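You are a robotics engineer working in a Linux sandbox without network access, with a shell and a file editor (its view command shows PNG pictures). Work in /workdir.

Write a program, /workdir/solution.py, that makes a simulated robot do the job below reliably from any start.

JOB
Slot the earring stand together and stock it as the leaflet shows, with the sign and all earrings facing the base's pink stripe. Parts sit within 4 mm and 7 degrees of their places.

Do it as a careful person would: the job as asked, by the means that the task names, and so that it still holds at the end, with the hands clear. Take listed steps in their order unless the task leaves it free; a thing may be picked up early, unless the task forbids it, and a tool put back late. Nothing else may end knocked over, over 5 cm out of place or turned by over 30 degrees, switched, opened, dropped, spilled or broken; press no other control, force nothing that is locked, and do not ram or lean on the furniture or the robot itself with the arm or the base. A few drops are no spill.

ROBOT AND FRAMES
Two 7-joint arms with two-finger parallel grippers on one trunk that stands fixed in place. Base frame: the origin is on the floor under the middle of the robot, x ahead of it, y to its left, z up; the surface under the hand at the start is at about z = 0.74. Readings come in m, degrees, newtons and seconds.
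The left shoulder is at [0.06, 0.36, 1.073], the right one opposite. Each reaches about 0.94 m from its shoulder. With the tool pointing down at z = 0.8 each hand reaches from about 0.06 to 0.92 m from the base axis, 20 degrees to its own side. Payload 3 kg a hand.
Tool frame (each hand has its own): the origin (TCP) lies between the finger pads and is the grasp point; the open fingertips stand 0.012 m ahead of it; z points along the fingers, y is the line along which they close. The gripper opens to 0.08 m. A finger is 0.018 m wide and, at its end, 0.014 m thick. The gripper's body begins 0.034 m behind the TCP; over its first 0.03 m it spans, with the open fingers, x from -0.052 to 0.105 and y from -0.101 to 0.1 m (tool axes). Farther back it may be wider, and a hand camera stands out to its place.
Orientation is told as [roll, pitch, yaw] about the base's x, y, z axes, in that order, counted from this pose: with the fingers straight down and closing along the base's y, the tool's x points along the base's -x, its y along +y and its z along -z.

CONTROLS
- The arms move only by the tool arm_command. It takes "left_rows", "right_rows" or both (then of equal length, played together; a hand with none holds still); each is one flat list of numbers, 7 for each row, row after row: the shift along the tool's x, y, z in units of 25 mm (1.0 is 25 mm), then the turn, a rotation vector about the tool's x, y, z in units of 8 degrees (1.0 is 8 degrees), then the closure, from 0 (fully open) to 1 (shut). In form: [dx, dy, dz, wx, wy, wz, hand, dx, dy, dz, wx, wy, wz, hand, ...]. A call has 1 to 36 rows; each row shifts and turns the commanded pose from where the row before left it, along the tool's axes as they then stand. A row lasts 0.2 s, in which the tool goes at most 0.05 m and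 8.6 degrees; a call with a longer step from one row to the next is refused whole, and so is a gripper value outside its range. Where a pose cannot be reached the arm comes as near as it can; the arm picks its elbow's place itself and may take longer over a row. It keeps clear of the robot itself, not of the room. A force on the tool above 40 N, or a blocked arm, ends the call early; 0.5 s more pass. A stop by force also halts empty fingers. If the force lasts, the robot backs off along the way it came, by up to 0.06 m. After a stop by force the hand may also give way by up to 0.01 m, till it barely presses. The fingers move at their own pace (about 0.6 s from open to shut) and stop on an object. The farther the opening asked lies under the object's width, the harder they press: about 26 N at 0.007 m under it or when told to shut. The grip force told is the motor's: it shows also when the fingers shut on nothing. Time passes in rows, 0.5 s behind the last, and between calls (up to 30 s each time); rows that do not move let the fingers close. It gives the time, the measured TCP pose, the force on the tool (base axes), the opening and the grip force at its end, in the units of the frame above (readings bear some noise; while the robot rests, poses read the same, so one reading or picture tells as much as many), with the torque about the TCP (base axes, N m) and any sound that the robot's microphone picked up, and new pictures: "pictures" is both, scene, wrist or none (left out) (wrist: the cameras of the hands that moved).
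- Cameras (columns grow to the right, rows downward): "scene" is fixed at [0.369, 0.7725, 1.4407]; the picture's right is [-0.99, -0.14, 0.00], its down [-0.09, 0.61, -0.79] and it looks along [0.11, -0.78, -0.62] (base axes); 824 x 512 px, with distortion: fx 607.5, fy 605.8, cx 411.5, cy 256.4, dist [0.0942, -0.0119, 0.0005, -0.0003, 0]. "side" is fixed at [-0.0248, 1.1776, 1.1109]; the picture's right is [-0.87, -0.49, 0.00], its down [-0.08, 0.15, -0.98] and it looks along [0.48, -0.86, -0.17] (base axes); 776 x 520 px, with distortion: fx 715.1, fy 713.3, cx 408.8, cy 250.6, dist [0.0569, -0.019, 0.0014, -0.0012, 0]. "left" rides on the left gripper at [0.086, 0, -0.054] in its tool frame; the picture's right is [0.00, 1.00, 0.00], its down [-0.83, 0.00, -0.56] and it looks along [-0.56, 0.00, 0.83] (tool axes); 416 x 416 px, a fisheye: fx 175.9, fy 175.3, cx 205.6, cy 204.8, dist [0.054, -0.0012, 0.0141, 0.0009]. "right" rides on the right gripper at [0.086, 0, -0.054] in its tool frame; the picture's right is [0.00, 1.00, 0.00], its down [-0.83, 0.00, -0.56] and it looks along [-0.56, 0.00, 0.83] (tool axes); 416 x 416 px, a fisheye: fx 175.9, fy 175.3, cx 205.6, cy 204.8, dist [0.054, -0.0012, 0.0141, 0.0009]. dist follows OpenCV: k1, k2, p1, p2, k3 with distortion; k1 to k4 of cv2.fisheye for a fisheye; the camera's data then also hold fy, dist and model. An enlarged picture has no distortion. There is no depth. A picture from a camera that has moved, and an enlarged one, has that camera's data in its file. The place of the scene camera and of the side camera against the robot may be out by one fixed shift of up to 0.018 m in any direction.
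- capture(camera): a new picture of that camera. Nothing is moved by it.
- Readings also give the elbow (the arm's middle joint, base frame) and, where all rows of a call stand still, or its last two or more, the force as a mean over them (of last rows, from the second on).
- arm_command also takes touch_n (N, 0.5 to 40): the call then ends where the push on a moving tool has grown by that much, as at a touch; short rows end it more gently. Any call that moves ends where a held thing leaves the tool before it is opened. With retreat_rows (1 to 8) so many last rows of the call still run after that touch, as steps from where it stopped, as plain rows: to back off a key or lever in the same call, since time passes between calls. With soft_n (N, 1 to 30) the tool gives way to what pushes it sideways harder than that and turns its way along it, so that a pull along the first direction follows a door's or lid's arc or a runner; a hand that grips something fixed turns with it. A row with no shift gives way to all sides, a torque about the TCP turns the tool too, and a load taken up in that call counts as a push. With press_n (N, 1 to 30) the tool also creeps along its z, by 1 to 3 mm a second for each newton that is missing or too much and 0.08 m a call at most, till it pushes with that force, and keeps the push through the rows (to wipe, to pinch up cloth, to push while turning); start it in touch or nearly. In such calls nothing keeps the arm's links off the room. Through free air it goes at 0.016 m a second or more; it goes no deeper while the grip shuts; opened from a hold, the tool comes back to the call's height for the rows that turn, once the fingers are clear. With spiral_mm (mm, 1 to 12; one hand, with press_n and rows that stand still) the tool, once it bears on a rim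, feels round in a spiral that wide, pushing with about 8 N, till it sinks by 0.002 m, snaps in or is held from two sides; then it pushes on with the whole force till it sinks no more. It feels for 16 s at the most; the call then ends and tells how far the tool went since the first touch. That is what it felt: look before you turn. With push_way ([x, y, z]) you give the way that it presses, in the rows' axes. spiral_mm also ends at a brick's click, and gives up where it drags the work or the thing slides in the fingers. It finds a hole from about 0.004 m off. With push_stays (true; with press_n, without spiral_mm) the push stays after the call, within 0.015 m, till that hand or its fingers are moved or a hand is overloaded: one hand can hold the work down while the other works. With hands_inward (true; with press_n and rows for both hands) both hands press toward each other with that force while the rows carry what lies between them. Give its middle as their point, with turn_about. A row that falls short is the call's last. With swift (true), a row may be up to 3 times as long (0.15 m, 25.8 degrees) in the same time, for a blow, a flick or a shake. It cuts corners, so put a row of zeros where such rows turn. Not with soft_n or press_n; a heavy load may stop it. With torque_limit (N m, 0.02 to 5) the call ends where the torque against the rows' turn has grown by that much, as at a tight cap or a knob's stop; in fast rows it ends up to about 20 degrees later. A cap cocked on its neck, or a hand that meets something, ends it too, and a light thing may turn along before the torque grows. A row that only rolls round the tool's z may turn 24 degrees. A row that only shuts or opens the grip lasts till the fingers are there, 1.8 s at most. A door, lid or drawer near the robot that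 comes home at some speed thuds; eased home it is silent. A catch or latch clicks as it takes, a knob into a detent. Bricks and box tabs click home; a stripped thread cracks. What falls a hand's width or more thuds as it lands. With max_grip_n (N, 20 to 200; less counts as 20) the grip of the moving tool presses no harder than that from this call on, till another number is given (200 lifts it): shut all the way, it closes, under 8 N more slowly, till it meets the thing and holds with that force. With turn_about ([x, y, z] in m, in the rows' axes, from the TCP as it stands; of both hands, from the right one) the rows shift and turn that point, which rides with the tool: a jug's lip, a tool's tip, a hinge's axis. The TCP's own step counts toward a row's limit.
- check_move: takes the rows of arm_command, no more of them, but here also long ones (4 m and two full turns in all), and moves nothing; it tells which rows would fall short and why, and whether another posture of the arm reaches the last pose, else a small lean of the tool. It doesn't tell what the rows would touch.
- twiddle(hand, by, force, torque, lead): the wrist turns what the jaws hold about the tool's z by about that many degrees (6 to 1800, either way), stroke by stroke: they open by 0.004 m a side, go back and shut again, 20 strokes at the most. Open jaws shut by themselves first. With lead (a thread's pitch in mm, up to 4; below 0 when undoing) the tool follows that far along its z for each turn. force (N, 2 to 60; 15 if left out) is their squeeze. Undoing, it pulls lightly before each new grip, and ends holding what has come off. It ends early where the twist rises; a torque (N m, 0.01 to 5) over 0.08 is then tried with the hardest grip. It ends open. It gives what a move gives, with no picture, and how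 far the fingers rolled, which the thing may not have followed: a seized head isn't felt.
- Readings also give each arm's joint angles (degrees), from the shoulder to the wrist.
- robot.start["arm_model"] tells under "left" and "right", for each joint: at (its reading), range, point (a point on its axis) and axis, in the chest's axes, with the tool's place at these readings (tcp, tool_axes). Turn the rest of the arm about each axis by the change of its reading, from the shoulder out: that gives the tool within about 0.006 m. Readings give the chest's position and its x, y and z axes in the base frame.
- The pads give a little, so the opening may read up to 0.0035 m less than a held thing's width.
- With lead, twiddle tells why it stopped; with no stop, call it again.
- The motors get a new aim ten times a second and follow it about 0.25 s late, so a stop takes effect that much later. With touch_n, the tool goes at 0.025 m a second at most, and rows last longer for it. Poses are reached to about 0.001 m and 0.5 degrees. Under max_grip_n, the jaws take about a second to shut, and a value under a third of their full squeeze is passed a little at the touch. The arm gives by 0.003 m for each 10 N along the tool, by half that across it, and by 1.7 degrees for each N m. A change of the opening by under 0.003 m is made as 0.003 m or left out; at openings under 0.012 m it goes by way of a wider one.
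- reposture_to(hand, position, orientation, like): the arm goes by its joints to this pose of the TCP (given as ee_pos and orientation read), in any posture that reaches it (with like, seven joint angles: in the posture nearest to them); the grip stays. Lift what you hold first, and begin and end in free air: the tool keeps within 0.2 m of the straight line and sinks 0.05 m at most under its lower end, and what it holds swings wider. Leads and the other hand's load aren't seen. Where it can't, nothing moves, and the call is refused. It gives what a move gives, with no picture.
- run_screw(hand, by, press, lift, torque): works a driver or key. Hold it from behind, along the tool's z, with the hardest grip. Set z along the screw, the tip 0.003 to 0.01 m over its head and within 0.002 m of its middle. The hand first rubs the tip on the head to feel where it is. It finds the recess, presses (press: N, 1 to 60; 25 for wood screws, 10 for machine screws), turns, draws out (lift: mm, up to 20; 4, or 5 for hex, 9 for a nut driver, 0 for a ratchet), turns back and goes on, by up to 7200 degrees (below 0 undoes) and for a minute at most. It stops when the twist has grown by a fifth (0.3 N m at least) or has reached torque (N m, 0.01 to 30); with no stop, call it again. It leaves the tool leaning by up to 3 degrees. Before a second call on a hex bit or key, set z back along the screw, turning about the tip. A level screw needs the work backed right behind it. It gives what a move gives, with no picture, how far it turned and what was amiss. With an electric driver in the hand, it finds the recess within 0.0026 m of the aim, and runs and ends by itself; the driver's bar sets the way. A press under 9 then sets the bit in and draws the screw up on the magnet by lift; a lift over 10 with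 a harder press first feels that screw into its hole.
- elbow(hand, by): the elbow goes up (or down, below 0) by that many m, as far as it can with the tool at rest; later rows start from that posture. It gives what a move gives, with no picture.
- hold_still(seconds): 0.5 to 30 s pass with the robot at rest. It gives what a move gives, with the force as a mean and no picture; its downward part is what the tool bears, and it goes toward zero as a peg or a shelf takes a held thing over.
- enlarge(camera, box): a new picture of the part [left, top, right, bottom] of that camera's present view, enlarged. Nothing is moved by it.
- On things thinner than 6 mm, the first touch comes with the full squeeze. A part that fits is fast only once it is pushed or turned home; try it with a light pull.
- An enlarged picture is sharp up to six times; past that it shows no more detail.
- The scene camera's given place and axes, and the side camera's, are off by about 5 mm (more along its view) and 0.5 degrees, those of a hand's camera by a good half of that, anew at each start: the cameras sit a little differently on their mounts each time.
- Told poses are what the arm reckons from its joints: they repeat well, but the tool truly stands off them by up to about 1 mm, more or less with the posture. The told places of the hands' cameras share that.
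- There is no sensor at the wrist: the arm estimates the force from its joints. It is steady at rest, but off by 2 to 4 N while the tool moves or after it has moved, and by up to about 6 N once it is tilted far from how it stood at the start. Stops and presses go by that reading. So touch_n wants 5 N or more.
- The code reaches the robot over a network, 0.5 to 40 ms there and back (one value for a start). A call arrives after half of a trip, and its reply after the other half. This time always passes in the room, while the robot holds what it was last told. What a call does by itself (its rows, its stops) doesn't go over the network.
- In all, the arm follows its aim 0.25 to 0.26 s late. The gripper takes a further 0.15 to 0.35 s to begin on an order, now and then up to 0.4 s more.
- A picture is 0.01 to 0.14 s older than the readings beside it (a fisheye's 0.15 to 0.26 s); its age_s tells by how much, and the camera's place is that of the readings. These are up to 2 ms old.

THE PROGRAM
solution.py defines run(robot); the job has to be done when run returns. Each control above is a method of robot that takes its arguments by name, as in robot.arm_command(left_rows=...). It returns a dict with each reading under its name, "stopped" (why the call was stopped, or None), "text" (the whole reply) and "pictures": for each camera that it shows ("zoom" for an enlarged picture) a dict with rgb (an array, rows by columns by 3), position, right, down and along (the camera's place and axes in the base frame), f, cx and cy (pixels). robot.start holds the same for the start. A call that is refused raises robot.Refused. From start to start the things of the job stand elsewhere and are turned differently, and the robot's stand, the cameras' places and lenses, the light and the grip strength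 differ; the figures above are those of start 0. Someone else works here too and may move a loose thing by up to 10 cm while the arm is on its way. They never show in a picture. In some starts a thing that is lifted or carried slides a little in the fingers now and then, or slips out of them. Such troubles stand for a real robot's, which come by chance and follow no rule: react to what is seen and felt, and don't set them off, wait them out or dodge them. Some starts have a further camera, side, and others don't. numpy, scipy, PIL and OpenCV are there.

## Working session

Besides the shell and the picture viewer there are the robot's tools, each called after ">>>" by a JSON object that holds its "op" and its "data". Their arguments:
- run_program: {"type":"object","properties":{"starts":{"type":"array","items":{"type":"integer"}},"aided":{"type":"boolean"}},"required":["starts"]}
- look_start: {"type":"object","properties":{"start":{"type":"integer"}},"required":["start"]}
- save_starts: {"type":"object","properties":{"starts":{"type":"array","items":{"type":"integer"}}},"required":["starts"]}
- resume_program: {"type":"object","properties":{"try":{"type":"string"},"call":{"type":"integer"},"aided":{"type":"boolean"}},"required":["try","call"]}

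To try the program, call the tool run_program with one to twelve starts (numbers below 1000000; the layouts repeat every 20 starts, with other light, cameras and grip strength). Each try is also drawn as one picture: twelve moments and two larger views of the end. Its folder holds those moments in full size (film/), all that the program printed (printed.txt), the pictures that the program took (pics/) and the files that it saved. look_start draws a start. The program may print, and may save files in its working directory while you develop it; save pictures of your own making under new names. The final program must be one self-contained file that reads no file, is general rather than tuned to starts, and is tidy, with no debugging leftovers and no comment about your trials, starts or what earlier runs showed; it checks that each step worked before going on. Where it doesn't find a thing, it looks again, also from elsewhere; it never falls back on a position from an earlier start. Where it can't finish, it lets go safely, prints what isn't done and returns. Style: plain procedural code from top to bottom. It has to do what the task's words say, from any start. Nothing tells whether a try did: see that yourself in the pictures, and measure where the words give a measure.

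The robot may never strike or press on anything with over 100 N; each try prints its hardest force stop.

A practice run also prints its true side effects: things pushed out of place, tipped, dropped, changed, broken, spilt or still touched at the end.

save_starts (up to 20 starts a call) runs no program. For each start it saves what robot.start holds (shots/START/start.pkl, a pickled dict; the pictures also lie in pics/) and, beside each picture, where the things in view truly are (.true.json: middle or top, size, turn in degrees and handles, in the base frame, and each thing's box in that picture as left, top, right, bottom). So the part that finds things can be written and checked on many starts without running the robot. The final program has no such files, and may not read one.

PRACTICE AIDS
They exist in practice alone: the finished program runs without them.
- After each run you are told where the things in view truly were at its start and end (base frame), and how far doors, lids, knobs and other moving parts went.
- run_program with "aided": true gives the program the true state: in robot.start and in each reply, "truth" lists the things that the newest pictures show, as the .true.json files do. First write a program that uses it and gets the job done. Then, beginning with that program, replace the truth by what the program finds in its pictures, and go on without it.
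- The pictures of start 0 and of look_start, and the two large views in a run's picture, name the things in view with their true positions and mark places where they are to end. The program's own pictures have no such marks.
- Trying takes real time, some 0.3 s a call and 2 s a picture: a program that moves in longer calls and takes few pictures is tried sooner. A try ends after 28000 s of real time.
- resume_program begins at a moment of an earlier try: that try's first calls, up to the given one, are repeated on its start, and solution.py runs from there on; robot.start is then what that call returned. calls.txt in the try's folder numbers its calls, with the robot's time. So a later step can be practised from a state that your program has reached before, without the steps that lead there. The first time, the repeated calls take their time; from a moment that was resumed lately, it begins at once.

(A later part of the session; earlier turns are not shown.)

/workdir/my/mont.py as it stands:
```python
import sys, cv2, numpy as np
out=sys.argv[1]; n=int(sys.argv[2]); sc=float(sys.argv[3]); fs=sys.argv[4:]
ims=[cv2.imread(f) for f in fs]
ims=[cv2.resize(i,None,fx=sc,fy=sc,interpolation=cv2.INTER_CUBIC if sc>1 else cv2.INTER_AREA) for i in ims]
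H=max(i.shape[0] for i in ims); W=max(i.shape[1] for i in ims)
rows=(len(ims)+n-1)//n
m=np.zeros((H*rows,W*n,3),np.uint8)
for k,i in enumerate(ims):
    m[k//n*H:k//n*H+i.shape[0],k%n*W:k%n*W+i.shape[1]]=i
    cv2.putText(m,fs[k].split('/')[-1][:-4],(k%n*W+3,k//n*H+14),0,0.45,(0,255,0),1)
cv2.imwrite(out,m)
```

```bash
cd /workdir && grep -v WIDE runs/017_start66/debug.txt | sed -n '/state7/,$p' | cut -c1-190 | head -30; echo; grep -h -B4 "settle 7" runs/017_start{61,70,77}/debug.txt | grep -v WIDE | cut -c1-170; python3 my/mont.py my/a.png 2 1.0 runs/017_start66/film/09* runs/017_start66/film/11*; grep -v WIDE runs/017_start72/debug.txt | grep -B8 -A16 "sign slipped" | cut -c1-190
```

```text
SAVE state7 332.8
PLAN right card 1.89 [  0.     0.    53.96 -37.42   0.   176.07] 332.8
  67 take 0.73 [-0.58 -1.48 -0.71 -1.73 -0.12  0.59]
gap 2.0 [ 0.01 -0.26 -0.58  0.03 -0.2   0.16] [-1.8, -1.0, 0.6]
  68 own 0.86 1.0 [ 0.02  0.67 -0.1   0.05 -0.01  0.05]
  69 stand 0.82 [ 0.13  0.31 -0.66  0.01  0.02  0.07]
  70 rail 0.89 [-0.39  0.09  0.02  0.   -0.    0.02]
lean 26.0 settled [ 0.02 -0.29  0.14 -0.12 -0.12 -0.01] [-1.3, -0.4, 0.3]
down False 2.0 [-0.08 -0.23  0.27 -0.12 -0.12 -0.01] [-1.8, -0.9, 0.1] 354.9
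  71 stand 0.35 [-0.53  0.37  0.17 -0.    0.03  0.08]
TROUBLE the stand is not where it was
SAVE trouble72 363.1
  72 recognise 0.59 [ 442.15 -105.77  759.31  -91.31]
  73 refine 0.47 [-0.43  0.5  -0.66  0.12 -0.18  0.17]
TROUBLE the card cannot be reached
SAVE trouble74 371.4
  74 recognise 0.6 [ 442.09 -105.75  759.25  -91.29]
  75 refine 0.52 [-0.31  0.08 -0.58 -0.03 -0.2   0.04]
TROUBLE the card cannot be reached
SAVE trouble76 377.6
  76 recognise 0.6 [ 442.03 -105.52  759.6   -91.3 ]
  77 refine 0.47 [-0.33  0.46 -0.42  0.11 -0.13  0.21]
TROUBLE the card cannot be reached
SAVE trouble78 383.9
Stopped, because the card cannot be reached. Not done: a purple card, a teal card, a teal card, a teal card, a yellow card, a yellow card, a yellow card.
SAVE state 383.9

  27 stand 0.95 [-0.31 -0.76 -0.11 -0.01  0.01  0.01]
   settle 4 [ 0.08 -0.16 -0.21 -0.35  0.02 -0.11] [-0.07  0.65  0.25] [25.5, 27.5, 12.5, 103.1, -6.9, 50.1, 47.3] [-3.3, 0.8, 2.6]
   settle 5 [ 0.08 -0.16 -0.01  0.05 -0.38  0.39] [ 0.94  0.1  -0.46] [25.9, 27.5, 12.2, 103.1, -7.4, 50.1, 48.2] [-0.5, -0.5, 3.0]
   settle 6 [-0.1   0.06  0.39 -0.05  0.32 -0.11] [-0.74  0.14  0.02] [25.6, 27.8, 12.5, 102.7, -6.9, 50.8, 47.3] [-1.9, 0.3, 2.3]
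   settle 7 [ 0.07 -0.26 -0.41  0.35  0.02 -0.11] [-0.27 -1.29  0.44] [25.8, 27.7, 12.3, 102.6, -7.4, 50.9, 47.7] [-1.2, 1.2, 1.0]
--
  27 stand 0.91 [ 0.62 -0.28 -0.05 -0.    0.01  0.04]
   settle 4 [ 0.02  0.14 -0.62 -0.15  0.14 -0.43] [-0.39 -0.04  0.8 ] [34.6, 38.5, 13.3, 85.0, -8.8, 58.2, 42.9] [1.0, -0.6, 0.0]
   settle 5 [-0.09  0.23 -0.12 -0.16  0.04  0.07] [-0.1   0.73  0.17] [34.7, 38.5, 13.1, 85.0, -8.8, 58.1, 43.4] [-0.2, -0.3, 0.9]
   settle 6 [ 0.    0.24  0.28 -0.16  0.14  0.07] [-0.46  0.7  -0.1 ] [34.7, 38.6, 13.1, 85.0, -8.8, 58.0, 43.4] [0.8, 0.8, 1.8]
   settle 7 [-0.19 -0.69 -0.02  0.34 -0.16  0.07] [ 0.77 -1.43 -0.19] [34.9, 38.5, 12.9, 85.0, -9.2, 58.2, 43.7] [-1.0, 0.4, -0.6]
--
  32 stand 0.81 [ 0.1  -0.05 -0.25  0.01 -0.03  0.06]
   settle 4 [-0.58 -0.17  0.11  0.18  0.04 -0.1 ] [ 0.56 -0.72 -0.06] [24.1, 22.1, 9.3, 111.2, -5.2, 46.9, 29.7] [0.1, -0.7, -0.8]
   settle 5 [-0.48 -0.15 -0.19  0.18  0.04 -0.1 ] [ 0.46 -0.72  0.24] [24.1, 22.1, 9.3, 111.2, -5.2, 46.9, 29.7] [-0.4, -0.8, -0.3]
   settle 6 [ 0.31  0.04  0.21 -0.21  0.24  0.4 ] [-1.05  1.    0.09] [24.0, 22.0, 9.4, 111.4, -4.6, 46.8, 29.8] [-0.8, 0.1, 0.0]
   settle 7 [ 0.31  0.04 -0.19  0.18 -0.06 -0.1 ] [-0.07 -0.59  0.11] [24.2, 22.0, 9.3, 111.4, -5.3, 46.8, 29.8] [0.3, 0.2, 2.8]
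--
  101 rail 0.93 [ 0.09 -0.1   0.02  0.01 -0.   -0.03]
   settle 4 [-0.37 -0.12 -0.06 -0.01 -0.2   0.22] [0.08 0.57 0.09] [27.1, 23.2, -3.0, 122.0, -15.9, 19.9, -51.6] [0.0, -0.8, 0.1]
   settle 5 [-0.57 -0.05 -0.19  0.28  0.03 -0.37] [0.26 0.54 0.27] [27.4, 23.2, -3.4, 122.1, -16.6, 19.7, -51.4] [0.5, 0.2, -0.3]
   settle 6 [ 0.73  0.2   0.26 -0.01 -0.11  0.19] [-0.12 -0.62 -0.31] [26.9, 23.2, -2.9, 122.1, -16.0, 19.8, -51.6] [-0.3, 0.8, 0.5]
   settle 7 [ 0.03 -0.2  -0.35 -0.01 -0.11  0.19] [0.08 0.08 0.39] [26.8, 23.2, -2.9, 122.0, -16.0, 19.9, -51.5] [-0.7, -0.1, 1.4]
down False [ 0.06 -0.2   0.18  0.4  -0.09 -0.02] [-1.0, 0.8, 1.4] 239.8
  61 stand 0.83 [ 0.41 -0.34 -0.31 -0.03 -0.04 -0.03]
  62 after 0.97 [-0.13  0.06  0.75 -0.    0.12 -0.  ]
SAVE state10 244.0
PLAN left sign 1.23 [  0.     0.    43.74   0.   -12.     0.  ] 244.0
  63 take 0.73 [-0.67 -1.16 -0.3   0.5   0.03  0.2 ]
gap 3.8 [-0.05  0.16  0.45 -0.06 -0.1   0.17] [-2.0, -0.8, 0.1]
STOP left stopped in row 5 (left hand): the held thing left the tool; the commanded pose is now the  [ 702.87  224.77 1009.11  -10.22   -9.11  -97.09] 256.8 0.0
TROUBLE the sign slipped out of the fingers
SAVE trouble64 256.8
  64 recognise 0.61 [643.07 -55.06 759.23 -84.82]
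  65 refine 0.61 [-0.13  0.23 -0.65 -0.16  0.15  0.01]
PLAN left sign 1.2 [  0.     0.    43.74   0.   -12.     0.  ] 264.4
  66 take 0.56 [-0.81  2.94  0.31  0.27 -0.01  1.38]
gap 3.8 [ 0.01 -0.48  0.47  0.43  0.    0.15] [-2.4, -0.7, 1.3]
  67 own 0.80 0.96 [ 0.26 -0.3  -0.92 -0.    0.01  0.04]
  68 stand 0.82 [-0.03  1.78 -0.22 -0.01 -0.08 -0.01]
settled [ 0.06  0.25 32.37 -0.09 -0.11  0.15]
STOP left stopped in row 13 (left hand): the force on the tool changed by as much as was asked; the  [717.31 -48.47 958.2   -8.26  -9.24 -84.29] 290.6 3.8
down True [-0.34  0.27 11.08  0.11  0.79  0.2 ] [-2.0, 0.0, 0.5] 290.6
MISS
  69 own 0.67 0.93 [ 0.27 -0.08 -1.08 -0.    0.01 -0.01]
  70 stand 0.81 [-0.04 -0.32 -0.04  0.01 -0.07 -0.02]
settled [-0.06  0.01 32.59 -0.19  0.16  0.26]
down False [-0.17 -0.29  0.89 -0.19  0.16  0.26] [-0.6, -0.7, 1.1] 298.6
```

View /workdir/my/a.png

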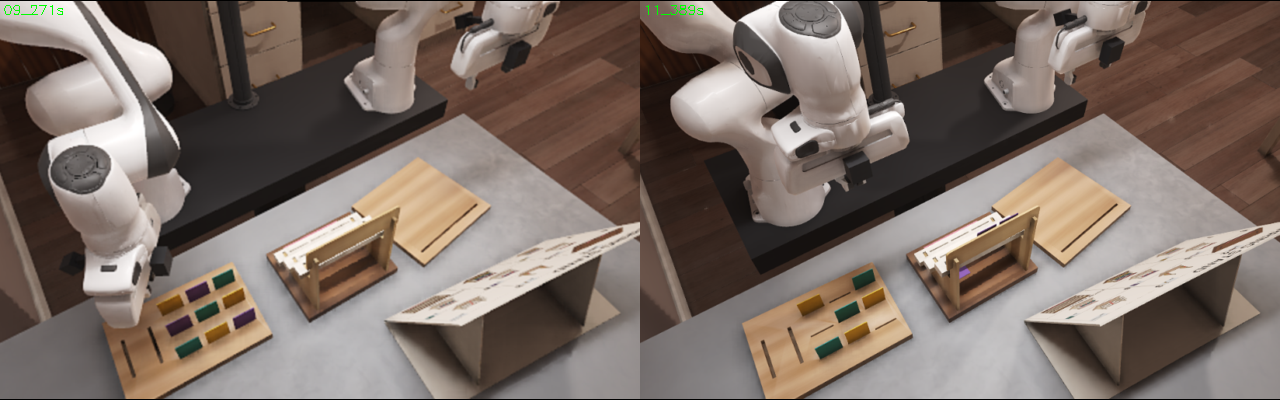

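```bash
cd /workdir && grep -n "PLAN\|TROUBLE\|MISS\|WIDE right\|SHORT\|^down\|settle 4\|STOP" runs/017_start68/debug.txt | cut -c1-190 | sed -n 6,100p
```

```text
45:down False [-0.38  0.35  0.36 -0.05  0.12  0.14] [-0.3, 0.6, 0.0] 114.1
49:PLAN right side 0.46 [  0.  72. 152.   0.  -0.  90.] 117.8
54:   settle 4 [-0.16 -0.09  0.34  0.48 -0.2  -0.1 ] [ 0.52 -1.54 -0.59] [-2.4, 1.5, 25.5, 141.3, -1.8, 37.7, 30.7] [1.2, 1.3, -0.9]
57:down False [-0.65  0.45  0.71  0.2   0.22  0.1 ] [0.7, 0.3, 1.4] 143.2
61:PLAN left rail 0.45 [ 0.   0.   0.5  0.  -0.   0. ] 146.5
67:down False [-0.41  0.08  0.99  0.03 -0.04 -0.31] [1.3, -0.5, 0.3] 169.9
71:PLAN left rail 0.49 [ 0.   0.   0.5  0.  -0.   0. ] 173.4
73:STOP left stopped in row 10 (left hand): the force on the tool changed by as much as was asked; the  [437.95 203.43 770.69   4.79  -4.63 -95.63] 182.0 35.4
74:TROUBLE the fingers met something
88:PLAN left rail 0.49 [ 0.   0.   0.5  0.  -0.   0. ] 191.1
94:down False [-0.48  0.22  1.24  0.04 -0.41  0.22] [1.6, 3.0, 2.9] 218.6
98:TROUBLE no rail can be gripped
112:TROUBLE no rail can be gripped
126:PLAN left rail 7.38 [-25.     0.     7.62   0.    24.     0.  ] 246.9
131:   settle 4 [ 0.01  0.2  -0.28  0.02 -0.15  0.02] [ 0.17 -0.15  0.33] [39.6, 31.2, 12.0, 101.8, -25.9, 68.3, -31.9] [3.2, 0.7, 0.9]
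133:down False [-0.43 -0.17  0.13 -0.12 -0.15  0.03] [1.0, 1.7, 0.8] 279.1
137:PLAN left sign 0.55 [ 0.  0. 44.  0. -0.  0.] 282.6
143:STOP left stopped in row 12 (left hand): the force on the tool changed by as much as was asked; the  [507.68 -89.69 956.26   0.16  -0.01 -97.1 ] 306.0 4.1000000000000005
144:down True [ 1.12  0.33  9.31  0.21  0.55 -0.39] [0.6, -1.5, -0.3] 306.0
148:PLAN right card 0.42 [  0.   0.  55.   0.  -0. 180.] 309.4
155:STOP right stopped in row 4 (right hand): the force on the tool changed by as much as was asked; the  [464.09 -83.3  920.76 -10.61  -9.63  83.2 ] 337.5 1.4
156:down True 3.1 [-0.52  1.62  4.65  0.25  0.36  0.08] [-1.0, 0.5, 2.2] 337.5
157:MISS
161:   settle 4 [ 0.55 -0.34 -0.1   0.08 -0.04 -0.07] [ 0.32 -0.54  0.19] [30.0, 1.4, 4.7, 144.9, -20.5, 25.5, -31.0] [0.8, -0.1, 0.2]
165:STOP right stopped in row 4 (right hand): the force on the tool changed by as much as was asked; the  [463.97 -83.36 920.74 -10.55  -9.35  82.72] 349.1 1.4
166:down True 3.1 [-0.22  1.66  4.94  0.08  0.15 -0.36] [0.1, 0.3, 1.3] 349.1
167:MISS
172:STOP right stopped in row 5 (right hand): the force on the tool changed by as much as was asked; the  [464.67 -83.8  921.27 -10.54  -9.55  83.1 ] 355.5 1.4
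173:down True 3.1 [-0.34  1.73  5.34  0.21  0.33  0.11] [1.6, -0.1, 0.7] 355.5
174:MISS
179:STOP right stopped in row 4 (right hand): the force on the tool changed by as much as was asked; the  [463.64 -82.89 921.03 -10.71  -9.34  82.73] 363.5 1.4
180:down True 3.1 [-0.88  1.65  5.19  0.21  0.07 -0.23] [2.0, 0.5, 2.3] 363.5
181:MISS
185:   settle 4 [ 0.02 -0.64  0.31 -0.21  0.37  0.19] [ 0.44 -0.43 -0.2 ] [29.3, 1.6, 5.6, 144.4, -20.5, 26.3, -30.4] [0.7, 0.0, 1.0]
188:STOP right stopped in row 4 (right hand): the force on the tool changed by as much as was asked; the  [463.8  -82.64 918.15 -10.71  -9.33  82.63] 374.3 1.4
189:down True 3.1 [-0.34  0.92  2.53  0.19  0.01 -0.28] [1.3, -0.3, 0.7] 374.3
190:MISS
195:down False 2.9 [-0.39 -0.41  0.37 -0.09  0.19  0.24] [1.6, 0.8, 0.5] 380.3
199:PLAN right card 0.46 [  0.   0.  55.   0.  -0. 180.] 387.3
206:down False 3.1 [-0.16 -0.4  -0.36 -0.18 -0.28 -0.05] [0.3, 0.1, 0.8] 406.6
210:PLAN right card 4.53 [  0.     0.    53.96 -37.42   0.   176.07] 412.8
217:down False 2.0 [ 0.03 -0.17 -0.55 -0.05  0.14 -0.1 ] [0.1, 1.4, 0.0] 431.9
221:PLAN right card 0.4 [  0.   0.  55.   0.  -0. 180.] 439.4
228:down False 2.6 [-0.22  0.48  1.42  0.29 -0.05  0.  ] [0.4, 0.8, 6.1] 458.1
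229:MISS
234:down False 2.6 [ 0.48  0.3  -0.17 -0.    0.07  0.28] [0.8, 0.7, 1.0] 464.1
238:PLAN right card 0.45 [  0.   0.  55.   0.  -0. 180.] 470.6
244:   settle 4 [ 0.82  0.15  0.46 -0.06  0.01  0.06] [-0.15 -0.82 -0.49] [43.2, 7.4, -1.1, 143.7, -39.4, 21.9, -5.1] [1.6, 1.4, 0.7]
247:down False 2.5 [ 0.22 -0.09 -0.17 -0.06 -0.01 -0.06] [0.4, 0.6, 1.8] 493.2
251:PLAN right card 1.8 [  0.     0.    53.96 -37.42   0.   176.07] 499.6
257:   settle 4 [-0.29  0.43 -0.19  0.09  0.02  0.02] [-0.31  0.36 -0.07] [43.9, 3.1, -2.0, 146.7, -44.4, 46.0, -1.5] [2.1, 1.2, 1.5]
260:down False 2.3 [ 0.21  0.25  0.28 -0.01 -0.02 -0.02] [1.0, 3.3, -0.1] 521.4
264:PLAN right card 0.39 [  0.   0.  55.   0.  -0. 180.] 527.8
271:down False 3.5 [ 0.08 -0.51 -0.55 -0.03 -0.08  0.13] [0.8, 0.0, 0.4] 546.1
275:PLAN right card 0.43 [  0.   0.  55.   0.  -0. 180.] 552.1
282:down False 3.5 [ 0.1  -0.26 -0.68  0.02 -0.21  0.11] [1.5, 1.2, 0.7] 572.5
286:PLAN right card 1.79 [  0.     0.    53.96  37.42  -0.   176.07] 578.7
287:WIDE right [0.0719, -0.5421, 1.344] [ 391.98 -388.64  845.51   19.96  -18.65   92.34]
289:WIDE right [0.0978, -0.435, 1.3891] [ 352.4  -403.84  832.91   19.62  -17.98   93.51]
290:WIDE right [0.1471, -0.4289, 1.38] [ 351.5  -390.24  801.41   19.62  -17.98   93.51]
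291:WIDE right [0.1471, -0.4289, 1.38] [ 351.8  -390.04  801.61   19.51  -18.11   93.66]
297:down False 3.3 [ 0.15 -0.03  0.23  0.01  0.1   0.19] [0.8, 0.2, 2.3] 600.0
302:SHORT right [ 347.14 -210.73  967.17   -3.34  -14.58   44.07] [ 366. -290. 1061.    0.   -0.    0.] [48.7, -10.0, -12.9, 144.8, 163.8, -32.8, -175.8]
```

```bash
cd /workdir; ls; ls my src; wc -l src/*.py; cat src/a_base.py src/b_fit.py
```

```text
my
pics
runs
shots
solution.py
src
start0
my:
a.png
b.png
build.sh
c.png
core.py
dev.py
dv.py
e1.py
e2.py
e3.py
e4.py
explib.py
f1.py
f2.py
f3.py
m1.py
m2.py
mont.py
p1.py
p2.py
r1.py
r2.py
r3.py
r4.py
rect.py
s1.py
scenes0.png
scenes18.png
scenes9.png
show.py
st.py
sub.py
summ.py
t1.py
t2.py
t3.py
v1.py
v2.py
v3.py
v4.py
v5.py
v6.py
v7.py
v8.py

src:
a_base.py
b_fit.py
b_search.py
c_move.py
d_find.py
e_work.py
  161 src/a_base.py
  146 src/b_fit.py
   58 src/b_search.py
  217 src/c_move.py
  244 src/d_find.py
  320 src/e_work.py
 1146 total
"""Slot the earring stand together and stock it in the order of its leaflet.

Lengths are in mm and angles in degrees; a pose is a 4 x 4 matrix in the robot's base frame.
The stand's frame lies in the middle of the base's top, with y pointing away from the pink stripe.
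"""
import cv2
import numpy as np
from scipy.ndimage import gaussian_filter1d
from scipy.optimize import least_squares
from scipy.spatial.transform import Rotation

inv = np.linalg.inv
norm = np.linalg.norm
state = {}


class Trouble(Exception):
    """A step did not work out."""


# ---------------------------------------------------------------- poses

def frame(x=0.0, y=0.0, z=0.0, rx=0.0, ry=0.0, rz=0.0):
    """The pose with this shift and rotation vector."""
    pose = np.eye(4)
    pose[:3, :3] = Rotation.from_rotvec([rx, ry, rz], degrees=True).as_matrix()
    pose[:3, 3] = x, y, z
    return pose


def six(pose):
    """The shift and rotation vector of a pose."""
    return np.r_[pose[:3, 3], Rotation.from_matrix(pose[:3, :3]).as_rotvec(degrees=True)]


def apply(pose, points):
    return np.asarray(points, float) @ pose[:3, :3].T + pose[:3, 3]


def wrap(angle):
    return (angle + 180) % 360 - 180


def yaw_of(pose):
    """The turn of a pose about the vertical, read from its y axis."""
    return np.degrees(np.arctan2(-pose[0, 1], pose[1, 1]))


def lean_of(pose):
    return np.degrees(np.arccos(np.clip(pose[2, 2], -1, 1)))


def raised(pose, height):
    return frame(z=height) @ pose


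def blend(first, last, share):
    return first @ frame(*six(inv(first) @ last) * share)


DOWN = frame(ry=180)


# ---------------------------------------------------------------- shapes of the parts and of the hand

def ring(points):
    return [(points[i - 1], points[i]) for i in range(len(points))]


def oblong(x0, x1, y0, y1, z):
    return ring([(x0, y0, z), (x1, y0, z), (x1, y1, z), (x0, y1, z)])


def block_edges(x0, x1, y0, y1, z0, z1):
    uprights = [((x, y, z0), (x, y, z1)) for x in (x0, x1) for y in (y0, y1)]
    return oblong(x0, x1, y0, y1, z1) + oblong(x0, x1, y0, y1, z0) + uprights


def plate_edges(outline, thickness, axis):
    """The edges of a plate that is cut to an outline and is thin along the given axis."""
    faces = [[np.insert(np.array(p, float), axis, way * thickness / 2) for p in outline] for way in (-1, 1)]
    return ring(faces[0]) + ring(faces[1]) + list(zip(*faces))


def shape(edges, blocks, step):
    """Points along the edges, with their directions, and the blocks (x0, x1, y0, y1, z0, z1) that fill the shape."""
    points, ways = [], []
    for a, b in np.array(edges, float):
        length = norm(b - a)
        count = max(3, int(length / step))
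        points += [a + (b - a) * (k + 1) / (count + 1) for k in range(count)]
        ways += [(b - a) / length] * count
    return {'points': np.array(points), 'ways': np.array(ways), 'solids': [(np.eye(4), np.array(blocks, float))]}


def joined(parts):
    """One shape made of several (pose, shape)."""
    return {'points': np.concatenate([apply(pose, part['points']) for pose, part in parts]),
            'ways': np.concatenate([part['ways'] @ pose[:3, :3].T for pose, part in parts]),
            'solids': [solid for pose, part in parts for solid in solids_of(part, pose)]}


def solids_of(model, pose):
    return [(pose @ place, blocks) for place, blocks in model['solids']]


TABLE = 740.0
SIDE_X = 85.0
TIERS = ((-46.0, 20.0), (-2.0, 55.0), (40.0, 90.0))
COLUMNS = (0.0, -52.0, 52.0)
POST_Y, POST_TOP = 72.0, 175.0

BASE = shape(
    oblong(-110, 110, -90, 90, 0) + oblong(-110, 110, -90, 90, -20) + oblong(-70, 70, -84, -72, 0.1)
    + oblong(-88.15, -81.85, -40.3, 40.3, -0.2) + oblong(81.85, 88.15, -40.3, 40.3, -0.2),
    [(-110, 110, -90, 90, -20, -0.3)], 6)

SIDE_OUTLINE = [(-66, 0), (-66, 20), (-52, 20), (-52, 32), (-40, 32), (-40, 20), (-22, 20), (-22, 55), (-8, 55),
                (-8, 67), (4, 67), (4, 55), (22, 55), (22, 90), (34, 90), (34, 102), (46, 102), (46, 90), (60, 90),
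                (60, 175), (84, 175), (84, 0), (40, 0), (40, -12), (-40, -12), (-40, 0)]
SIDE = shape(
    plate_edges(SIDE_OUTLINE, 6, 0),
    [(-3, 3, -40, 40, -12, 1), (-3, 3, -66, 84, 0, 20), (-3, 3, -22, 84, 0, 55), (-3, 3, 22, 84, 0, 90),
     (-3, 3, 60, 84, 0, 175)] + [(-3, 3, y - 6, y + 6, z - 1, z + 12) for y, z in TIERS], 5)

RAIL = shape(
    block_edges(-105, 105, -13, 13, -15, 0)
    + [edge for x in (-SIDE_X, SIDE_X) for edge in oblong(x - 3.4, x + 3.4, -6.3, 6.3, -0.4)]
    + [((x - 22, y, -0.4), (x + 22, y, -0.4)) for x in COLUMNS for y in (-1.25, 1.25)],
    [(-105, 105, -13, 13, -15, -0.5)], 5)

SIGN_OUTLINE = [(100, 44), (100, 0), (88.5, 0), (88.5, 15), (81.5, 15), (81.5, 0),
                (-81.5, 0), (-81.5, 15), (-88.5, 15), (-88.5, 0), (-100, 0), (-100, 44)]
SIGN = shape(
    [((a, y, b), (c, y, d)) for (a, b), (c, d) in ring(SIGN_OUTLINE)[1:] + [((-92, 52), (92, 52))] for y in (-2, 2)]
    + [((x, -2, 45), (x, 2, 45)) for x in (-100, 100)],
    [(-100, 100, -2, 2, 0, 44), (-92, 92, -2, 2, 0, 52)], 5)

CARD = shape(block_edges(-22, 22, -0.75, 0.75, 0, 58), [(-22, 22, -0.75, 0.75, 0, 58)], 3)

CARD_NESTS = [frame(x, y, -10) for y in (-50, 0, 50) for x in (-55, 0, 55)]
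SIDE_NESTS = [frame(107), frame(157)]
CARD_TRAY = shape(oblong(-92, 179, -98, 91, 0), [(-92, 179, -98, 91, -18, -0.3)], 6)
KIT = joined([(np.eye(4), CARD_TRAY)] + [(nest, CARD) for nest in CARD_NESTS] + [(nest, SIDE) for nest in SIDE_NESTS])
SIGN_TRAY = shape(oblong(-120, 120, -194, 26, 10), [(-120, 120, -194, 26, -4, 9.7)], 6)
SIGN_KIT = joined([(np.eye(4), SIGN_TRAY), (np.eye(4), SIGN)])

LEAFLET = joined([(frame(rx=-30), shape(
    ring([(-210, 0, 4), (210, 0, 4), (210, 0, 306), (-210, 0, 306)])
    + [((-205, 1, z), (205, 1, z)) for z in range(20, 300, 15)], [(-210, 210, 0.5, 2, 4, 306)], 12))])

HAND_BODY = [(-26, 26, -88, 88, -110, -34), (-26, 26, -102, 102, -110, -44), (-57, -26, -17, 17, -88, -41),
             (-48, 48, -48, 48, -220, -100)]
HAND_CAMERA = [(74, 112, -14, 14, -87, -45), (26, 80, -7, 7, -101, -66)]


def finger_blocks(gap):
    half = gap / 2
    return [(-9.5, 9.5, half, half + 14.5, -10, 12), (-9.5, 9.5, -half - 14.5, -half, -10, 12),
            (-11, 11, half + 4, half + 26, -34, -9), (-11, 11, -half - 26, -half - 4, -34, -9)]


# ---------------------------------------------------------------- fitting shapes to pictures

def pixels(picture, points):
    """Where points, given in the camera's axes, show in its picture."""
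    x, y, z = points[..., 0], points[..., 1], points[..., 2]
    if picture.get('model') == 'fisheye':
        radius = np.maximum(np.hypot(x, y), 1e-9)
        angle = np.arctan2(radius, z)
        scale = angle * np.polyval(np.r_[picture['dist'][::-1], 1], angle ** 2) / radius
    else:
        scale = 1 / np.maximum(z, 1e-3)
    return np.stack([picture['cx'] + picture['f'] * scale * x,
                     picture['cy'] + picture.get('fy', picture['f']) * scale * y], -1)


def project(view, points):
    return pixels(view['picture'], apply(inv(view['place']), points))


def in_picture(view, spots, border=4):
    picture = view['picture']
    height, width = picture['rgb'].shape[:2]
    inside = np.all((spots > border) & (spots < np.array([width, height]) - 1 - border), axis=-1)
    if picture.get('model') == 'fisheye':
        inside &= norm(spots - [picture['cx'], picture['cy']], axis=-1) < width / 2 - border - 4
    return inside


def hidden(eye, points, solids, grow):
    """Which points lie behind one of the solids (pose, blocks), each grown by so much."""
    behind = np.zeros(len(points), bool)
    for pose, blocks in solids:
        blocks = np.asarray(blocks, float)
        start = apply(inv(pose), eye)
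        rays = (apply(inv(pose), points) - start)[:, None] + 1e-9
        low, high = (blocks[:, 0::2] - grow - start) / rays, (blocks[:, 1::2] + grow - start) / rays
        enter, leave = np.minimum(low, high).max(2), np.maximum(low, high).min(2)
        behind |= ((enter < leave) & (enter < 1) & (leave > 0)).any(1)
    return behind


def edge_candidates(picture, spots, normals, reach):
    """Offsets along the normals at which the picture has an edge, and how distinct each is (0 to 1)."""
    offsets = np.arange(-reach - 3, reach + 3.01, 0.5)
    along = normals[:, ::-1] * [-1, 1]
    image = picture['rgb'].astype(np.float32)
    colour = 0
    for aside in (-1.0, 0.0, 1.0):
        at = ((spots + aside * along)[:, None] + offsets[:, None] * normals[:, None]).astype(np.float32)
        colour = colour + cv2.remap(image, at[..., 0], at[..., 1], cv2.INTER_CUBIC, borderMode=cv2.BORDER_REPLICATE)
    slope = norm(gaussian_filter1d(colour * 2 / 3, 1.5, axis=1, order=1), axis=2)[:, 5:-5]
    before, middle, after = slope[:, :-2], slope[:, 1:-1], slope[:, 2:]
    strength = np.where((middle > before) & (middle >= after), middle ** 2 / (middle ** 2 + 5.0 ** 2), 0)
    place = offsets[6:-6] + 0.25 * (before - after) / np.minimum(before - 2 * middle + after, -1e-6)
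    best = np.argsort(-strength, axis=1)[:, :2 + int(reach // 5)]
    strength = np.take_along_axis(strength, best, 1)
    return np.where(strength > 0.1, np.take_along_axis(place, best, 1), 1e3), strength


def edge_evidence(view, model, pose, pivot, spread, solids):
    """For the model's edge points in sight: their pixels, normals, motion per unit of spread, and nearby edges."""
    points, ways = apply(pose, model['points']), model['ways'] @ pose[:3, :3].T
    eye = view['place'][:3, 3]
    spots = project(view, points)
    along = project(view, points + 0.01 * ways) - spots
    seen = in_picture(view, spots) & (norm(np.cross(ways, points - eye), axis=1) > 0.25 * norm(points - eye, axis=1))
    seen &= ~hidden(eye, points, solids_of(model, pose), -0.03) & ~hidden(eye, points, view['solids'] + solids, 0)
    if not seen.any():
        return None
    points, spots = points[seen], spots[seen]
    normals = along[seen][:, ::-1] * [1, -1] / norm(along[seen], axis=1)[:, None]
    motion = np.stack([((project(view, apply(pivot @ frame(*step) @ inv(pivot), points)) - spots) * normals).sum(1)
                       for step in np.diag(spread) * 0.01], 1) * 100
    reach = int(np.clip(2.5 * np.percentile(norm(motion, axis=1), 90), 3, 40))
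    offsets, strength = edge_candidates(view['picture'], spots, normals, reach)
    spare = ((0, 0), (0, 10 - offsets.shape[1]))
    return {'points': model['points'][seen], 'spots': spots, 'normals': normals, 'motion': motion,
            'offsets': np.pad(offsets, spare, constant_values=1e3), 'strength': np.pad(strength, spare)}


def matches(evidence, moves, tolerance):
    """For each trial move: each point's best edge offset, and how well it agrees."""
    miss = evidence['offsets'] - (moves @ evidence['motion'].T)[..., None].astype(np.float32)
    agreement = evidence['strength'] * np.maximum(1 - (miss / tolerance) ** 2, 0) ** 2
    best = agreement.argmax(2)
    return evidence['offsets'][np.arange(best.shape[1]), best], agreement.max(2)


def fit(views, model, pose, spread, solids=(), pivot=None):
    """The pose at which the model's edges best match the views, and the share of them that match.

    spread holds the uncertainty of the given pose along and about the axes of the pivot (by default its own).
    """
    pivot = pose if pivot is None else pivot
    spread = np.asarray(spread, float)
    chance = np.random.default_rng(0)
    move, fitted = np.zeros(6), pose
    for stage in range(3):
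        parts = [edge_evidence(view, model, fitted, pivot, spread, list(solids)) for view in views]
        if sum(len(part['spots']) for part in parts if part) < 3:
            return {'pose': pose, 'support': 0.0, 'marks': []}
        evidence = {key: np.concatenate([part[key] for part in parts if part]) for key in ('motion', 'offsets', 'strength')}
        used = (evidence['strength'] > 0).any(0)
        used[0] = True
        for key in ('offsets', 'strength'):
            evidence[key] = evidence[key][:, used].astype(np.float32)
        motion = evidence['motion']
        if stage == 0:
            trials = chance.normal(size=(800, 6)) * chance.uniform(0.2, 1.3, (800, 1))
            coarse = np.clip(np.median(norm(motion, axis=1)) / 2, 3, 10)
            trials = trials[np.argsort(-matches(evidence, trials, coarse)[1].sum(1))[:40]]
            tolerances = np.geomspace(coarse, 1.5, 7)
        elif stage == 1:
            loose = np.linalg.cholesky(inv(motion.T @ motion / 25 ** 2 + np.eye(6)))
            trials = chance.normal(size=(40, 6)) @ loose.T
            tolerances = np.geomspace(4, 1.5, 6)
        else:
            trials, tolerances = np.zeros((0, 6)), [1.5, 1.2, 1.2]
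        trials = np.r_[trials, np.zeros((1, 6))]
        for tolerance in tolerances:
            offsets, weights = matches(evidence, trials, tolerance)
            weighted = weights[:, None] * motion.T * (2 / tolerance) ** 2
            pull = weighted @ np.where(weights > 0, offsets, 0)[..., None] - move[:, None]
            trials = np.linalg.solve(weighted @ motion + np.eye(6), pull)[..., 0]
        offsets, weights = matches(evidence, trials, 1.5)
        best = np.argmax(weights.sum(1) - 0.5 * ((trials + move) ** 2).sum(1))
        move = move + trials[best]
        fitted = pivot @ frame(*move * spread) @ inv(pivot) @ pose
    marks, first = [], 0
    for view, part in zip(views, parts):
        if part:
            rows = slice(first, first + len(part['spots']))
            good = weights[best, rows] > 0.3
            found = part['spots'] + offsets[best, rows, None] * part['normals']
            marks.append((view, part['points'][good], found[good], part['normals'][good]))
            first = rows.stop
    telling = motion[:, :3][:, spread[:3] > 0] ** 2 + 1e-9
    weakest = (weights[best] @ telling / telling.sum(0)).min()
    return {'pose': fitted, 'support': float(np.sqrt(weights[best].mean() * weakest)), 'marks': marks}


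def fit_widely(views, model, pose, spread, solids=(), pivot=None, factors=(1, 2.5)):
    """Like fit, but also tries farther afield, and takes such a result where it is clearly better."""
    fits = [fit(views, model, pose, np.multiply(spread, factor), solids, pivot) for factor in factors]
    return fits[int(np.argmax([found['support'] - 0.05 * index for index, found in enumerate(fits)]))]
```

```bash
cd /workdir; cat src/b_search.py src/c_move.py
```

```text
def edge_field(views, xs, ys, level):
    """The edges that the views show on a level plane, with their doubled direction in two channels."""
    grid = np.stack(np.meshgrid(xs, ys, [level]), -1)[:, :, 0]
    field, count = 0, 0
    for view in views:
        spots = project(view, grid).astype(np.float32)
        image = cv2.GaussianBlur(view['picture']['rgb'].astype(np.float32), (0, 0), 0.7)
        along_y, along_x = np.gradient(cv2.remap(image, spots[..., 0], spots[..., 1], cv2.INTER_LINEAR), axis=(0, 1))
        slope, inside = ((along_x + 1j * along_y) ** 2).sum(2), in_picture(view, spots)
        field, count = field + inside * slope / (abs(slope) + 10 ** 2), count + inside
    field = field / np.maximum(count, 1)
    return cv2.GaussianBlur(np.dstack([field.real, field.imag]).astype(np.float32), (0, 0), 1)


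def search(views, model, height, area, yaws, count):
    """The level poses at this height, in an area (x0, x1, y0, y1) and a range of yaws, that suit the views best."""
    cell = 2.5
    points, ways = model['points'], model['ways']
    used = (abs(ways[:, 2]) < 0.1) & ~hidden(np.array([0, -2000.0, 5000]), points, model['solids'], -0.03)
    points, ways = points[used], ways[used, 0] + 1j * ways[used, 1]
    half = int(norm(points[:, :2], axis=1).max() / cell) + 1
    xs, ys = (np.arange(low - half * cell, high + half * cell, cell) for low, high in np.reshape(area, (2, 2)))
    levels = np.round(points[:, 2] / 2) * 2
    fields = {level: edge_field(views, xs, ys, height + level) for level in set(levels) if (levels == level).mean() > 0.06}
    peaks = []
    for yaw in np.arange(*yaws, 2.5):
        turn, score = np.exp(1j * np.radians(yaw)), 0
        for level, field in fields.items():
            spots = (points[:, 0] + 1j * points[:, 1])[levels == level] * turn / cell + half * (1 + 1j)
            stencil = np.zeros((2 * half + 1, 2 * half + 1), np.complex64)
            np.add.at(stencil, (np.round(spots.imag).astype(int), np.round(spots.real).astype(int)),
                      -(ways[levels == level] * turn) ** 2)
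            score = score + cv2.matchTemplate(field, np.dstack([stencil.real, stencil.imag]), cv2.TM_CCORR)
        rows, columns = np.nonzero((score == cv2.dilate(score, np.ones((9, 9)))) & (score > 0.6 * score.max()))
        peaks += [(score[j, i], xs[i + half], ys[j + half], yaw) for j, i in zip(rows, columns)]
    best = []
    for score, x, y, yaw in sorted(peaks, reverse=True):
        if all(np.hypot(x - a, y - b) + 2 * abs(wrap(yaw - c)) > 20 for a, b, c in best):
            best.append((x, y, yaw))
            if len(best) == count:
                break
    return [frame(x, y, height, rz=yaw) for x, y, yaw in best]


def colours_at(views, points):
    """The colour of each point, as a mean over the views that show it."""
    total, count = 1e-3, 1e-3
    for view in views:
        spots = project(view, points.reshape(len(points), -1, 3)).astype(np.float32)
        inside = in_picture(view, spots)[..., None]
        total = total + inside * cv2.remap(view['picture']['rgb'], spots[..., 0], spots[..., 1], cv2.INTER_LINEAR)
        count = count + inside
    return (total / count).reshape(points.shape)


def pinkness(views, points):
    red, green, blue = np.median(colours_at(views, points), axis=0)
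    return min(red, blue) / green
# ---------------------------------------------------------------- moving the hands

OUTWARD = {'left': 1, 'right': -1}
OTHER = {'left': 'right', 'right': 'left'}


def call(control, **arguments):
    reply = getattr(state['robot'], control)(**arguments)
    state['readings'].update(reply)
    return reply


def tool(hand):
    """The measured pose of a hand's tool."""
    readings = state['readings']
    pose = frame(*np.array(readings[hand + '_ee_pos']) * 1000 + state['reading error'][hand])
    pose[:3, :3] = Rotation.from_euler('xyz', readings[hand + '_orientation'], degrees=True).as_matrix()
    return pose @ DOWN


def gap_of(hand):
    return state['readings'][hand + '_finger_gap'] * 1000


def drive(hand, poses, step=45, feel=False):
    """Moves the tool through the poses, so many mm a row at most. With feel it ends at a touch, and tells if it did."""
    rows, aim = [], state['aim'][hand]
    for pose in poses:
        start = aim
        move = six(inv(start) @ pose)
        count = int(np.ceil(max(norm(move[:3]) / step, norm(move[3:]) / min(8, step), 1)))
        for k in range(count):
            ahead = blend(start, pose, (k + 1) / count)
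            rows += [*six(inv(aim) @ ahead) / [25, 25, 25, 8, 8, 8], 1 - state['opening'][hand] / 80]
            aim = ahead
    for first in range(0, len(rows), 36 * 7):
        arguments = {hand + '_rows': [float(value) for value in rows[first:first + 36 * 7]]}
        stopped = call('arm_command', **arguments, **({'touch_n': 8} if feel else {}))['stopped']
        track(hand)
        state['aim'][hand] = tool(hand) if stopped else aim
        thing = state['held'][hand]
        if stopped:
            print('STOP', hand, stopped[:90], six(tool(hand) @ DOWN), state['readings']['time'], gap_of(hand))
        if thing and (gap_of(hand) < KINDS[thing['kind']]['thick'] / 4 or 'left the tool' in (stopped or '')):
            state['held'][hand], thing['on'], thing['pose'] = None, None, thing['home']
            raise Trouble('the %s slipped out of the fingers' % thing['kind'])
        if stopped and not feel:
            raise Trouble('the arm was stopped')
        if stopped:
            return True
    return False


def keep_elbow_up(hand):
    """Swings the elbow back up once it has drifted outward or inward, where it might meet a wall."""
    elbow = np.array(state['readings'][hand + '_elbow']) * 1000 - shoulder(hand)
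    wrist = apply(tool(hand), (0, 0, -150)) - shoulder(hand)
    if abs(elbow[0] * wrist[1] - elbow[1] * wrist[0]) / norm(wrist[:2]) > 40:
        try:
            call('elbow', hand=hand, by=0.2)
        except state['robot'].Refused:
            return
        state['aim'][hand] = tool(hand)


def grip(hand, opening):
    state['opening'][hand] = opening
    drive(hand, [state['aim'][hand]])


def settle_on(hand, goal, tolerance, point=(0, 0, 0)):
    """Brings a point of the tool to its goal from just above, as exactly as the joints allow."""
    for attempt in range(8):
        miss = six(inv(goal) @ tool(hand))
        off = apply(tool(hand), point) - apply(goal, point)
        if attempt > 3:
            print('   settle', attempt, miss, off, state['readings'][hand + '_joint angles'], state['readings'][hand + '_contact_force'])
        if max(norm(off[:2]), abs(off[2]) / 2, norm(miss[3:])) < tolerance + 0.04 * attempt:
            return
        aim = state['aim'][hand] @ frame(*-miss * (0.8 if norm(miss) < 3 else 1))
        drive(hand, [raised(aim, 6), raised(aim, 4), raised(aim, 2), aim], step=12)


def shoulder(hand):
    joint = state['readings']['arm_model'][hand]['point'][1]
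    return (np.array(state['readings']['chest position']) + joint) * 1000


def wrist_turn(hand, pose):
    """How far the last joint stands from the middle of its range at this pose."""
    x, y, _ = pose[:3, 3] - shoulder(hand)
    return wrap(yaw_of(pose) - np.degrees(np.arctan2(y, x)) + 45 * OUTWARD[hand])


def stretch(hand, pose):
    """The distance from the shoulder to the middle of the wrist at this pose."""
    out = apply(pose, (0, 0, -207)) - shoulder(hand)
    across = out - pose[:3, 2] * (out @ pose[:3, 2])
    return norm(out - 88 * across / norm(across))


def strain(hand, pose):
    """Nothing for an easy pose, and 1 or more for one where the arm is all stretched, folded or twisted."""
    length = stretch(hand, pose)
    beyond = np.array([(length - 661) / 50, (235 - length) / 22, (abs(wrist_turn(hand, pose)) - 115) / 40])
    return (np.maximum(beyond, 0) ** 2).sum()


def obstacles(but=None):
    """Points on the edges of all that stands on the table."""
    return np.concatenate([outline(thing) for thing in state['things'] if thing is not but] + [np.zeros((0, 3))])


def clearance(pose, blocks, points):
    """The least distance from the blocks at this pose to the points and to the table."""
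    blocks = np.asarray(blocks, float)
    low, high = blocks[:, 0::2], blocks[:, 1::2]
    heights = apply(pose, (low + high) / 2)[:, 2] - (high - low) / 2 @ abs(pose[2, :3])
    local = apply(inv(pose), points)
    local = local[((local > low.min(0) - 40) & (local < high.max(0) + 40)).all(1), None]
    apart = norm(np.maximum(np.maximum(low - local, local - high), 0), axis=2)
    return min(apart.min(initial=40), heights.min() - TABLE)


def hand_blocks(opening):
    return HAND_BODY + HAND_CAMERA + finger_blocks(opening)


def way_across(hand, start, goal):
    """Poses from start to goal that turn the wrist the way round that its range allows."""
    bearings = [np.degrees(np.arctan2(*(pose[:3, 3] - shoulder(hand))[1::-1])) for pose in (start, goal)]
    turn = bearings[1] - bearings[0] + wrist_turn(hand, goal) - wrist_turn(hand, start)
    shift = goal[:3, 3] - start[:3, 3]
    unturned = frame(*start[:3, 3], rz=-turn) @ frame(*-goal[:3, 3]) @ goal
    count = int(np.ceil(max(norm(shift) / 44, (abs(turn) + norm(six(inv(start) @ unturned)[3:])) / 7.9, 1)))
    return [frame(*start[:3, 3] + share * shift, rz=share * turn) @ frame(*-start[:3, 3]) @ blend(start, unturned, share)
            for share in np.linspace(0, 1, count + 1)]


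def go(hand, goal):
    """Takes the hand and its load up, across at the lowest height that is free, and down to the goal."""
    start, held = state['aim'][hand], state['held'][hand]
    points = obstacles(but=held)

    def room(pose):
        load = clearance(*solids_of(held['shape'], raised(pose, -8) @ held['hold'])[0], points) if held else 40
        return min(clearance(pose, hand_blocks(gap_of(hand)), points), load)

    needed = min(18, room(start) - 1, room(goal) - 1)
    for height in np.arange(min(start[2, 3], goal[2, 3]), 1250, 15):
        across = way_across(hand, *[raised(pose, max(height - pose[2, 3], 0)) for pose in (start, goal)])
        between = [blend(a, b, 0.5) for a, b in zip(across, across[1:])]
        if all(room(pose) >= (needed if len(across) < 4 else 18) for pose in across + between):
            break
    rise = across[:1] * 2 if across[0][2, 3] > start[2, 3] else []
    fall = [across[-1], goal] if across[-1][2, 3] > goal[2, 3] else []
    turn = sum(norm(six(inv(a) @ b)[3:]) for a, b in zip(across, across[1:]))
    legs = np.array_split(np.array(across[1:]), int(max(len(across) / 15, turn / 36)) + 1)
    for index, leg in enumerate(legs):
        drive(hand, (rise if index == 0 else []) + list(leg) + (fall if leg is legs[-1] else []))
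        if len(across) > 3:
            keep_elbow_up(hand)
    state['aim'][hand] = tool(hand)
    if norm(tool(hand)[:3, 3] - goal[:3, 3]) > 8:
        print('SHORT', hand, six(tool(hand) @ DOWN), six(goal @ DOWN), state['readings'][hand + '_joint angles'])
        raise Trouble('the hand fell short of its goal')


def park(hand):
    """Puts an empty hand aside, out of the other's way."""
    state['opening'][hand] = 80
    pose = frame(420, stand()['pose'][1, 3] + 380 * OUTWARD[hand], 1070) @ DOWN
    if norm(six(inv(pose) @ tool(hand))) > 15:
        go(hand, pose)


# ---------------------------------------------------------------- looking

def told_place(picture):
    place = frame(*np.array(picture['position']) * 1000)
    place[:3, :3] = Rotation.from_matrix(np.c_[picture['right'], picture['down'], picture['along']]).as_matrix()
    return place


def view_of(hand, picture):
    """A picture of a hand's camera, with the camera's true place and what of the hands may be in the way."""
    pose = told_place(picture) @ inv(state['mount'][hand])
    state['reading error'][hand] += (pose - tool(hand))[:3, 3] * 0.6
    solids = [(pose, HAND_BODY + finger_blocks(gap_of(hand))), (tool(OTHER[hand]), hand_blocks(gap_of(OTHER[hand])))]
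    return {'picture': picture, 'place': told_place(picture) @ state['lens error'][hand], 'solids': solids, 'tool': pose}


def look(hand, points, margin=8):
    """An enlarged view of these points from the hand's camera, taken at rest."""
    if state['rested'] != state['readings']['time']:
        state['rested'] = call('hold_still', seconds=0.5)['time']
    lens = state['lens'][hand]
    spots = pixels(lens, apply(inv(tool(hand) @ state['mount'][hand]), points))
    size = lens['rgb'].shape[0]
    half = np.clip(np.ptp(spots, axis=0).max() / 2 + margin, size / 12, size / 3)
    middle = np.clip((spots.min(0) + spots.max(0)) / 2, half + 20, size - half - 20)
    box = [int(v) for v in np.r_[middle - half, middle + half]]
    return view_of(hand, call('enlarge', camera=hand, box=box)['pictures']['zoom'])


def outline(thing, pose=None):
    return apply(thing['pose'] if pose is None else pose, thing['shape']['points'])


def solids_around(but):
    return [solid for thing in state['things'] if all(thing is not b for b in but)
            for solid in solids_of(thing['shape'], thing['pose'])]


def watching(point, heading, height, back=0.0, pitch=0.0):
    """A tool pose with the camera at this height over a point, and so far back from it along the heading."""
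    return frame(*point, rz=heading) @ frame(-back, 0, height, ry=-pitch) @ DOWN @ frame(-86, 0, 54)
```

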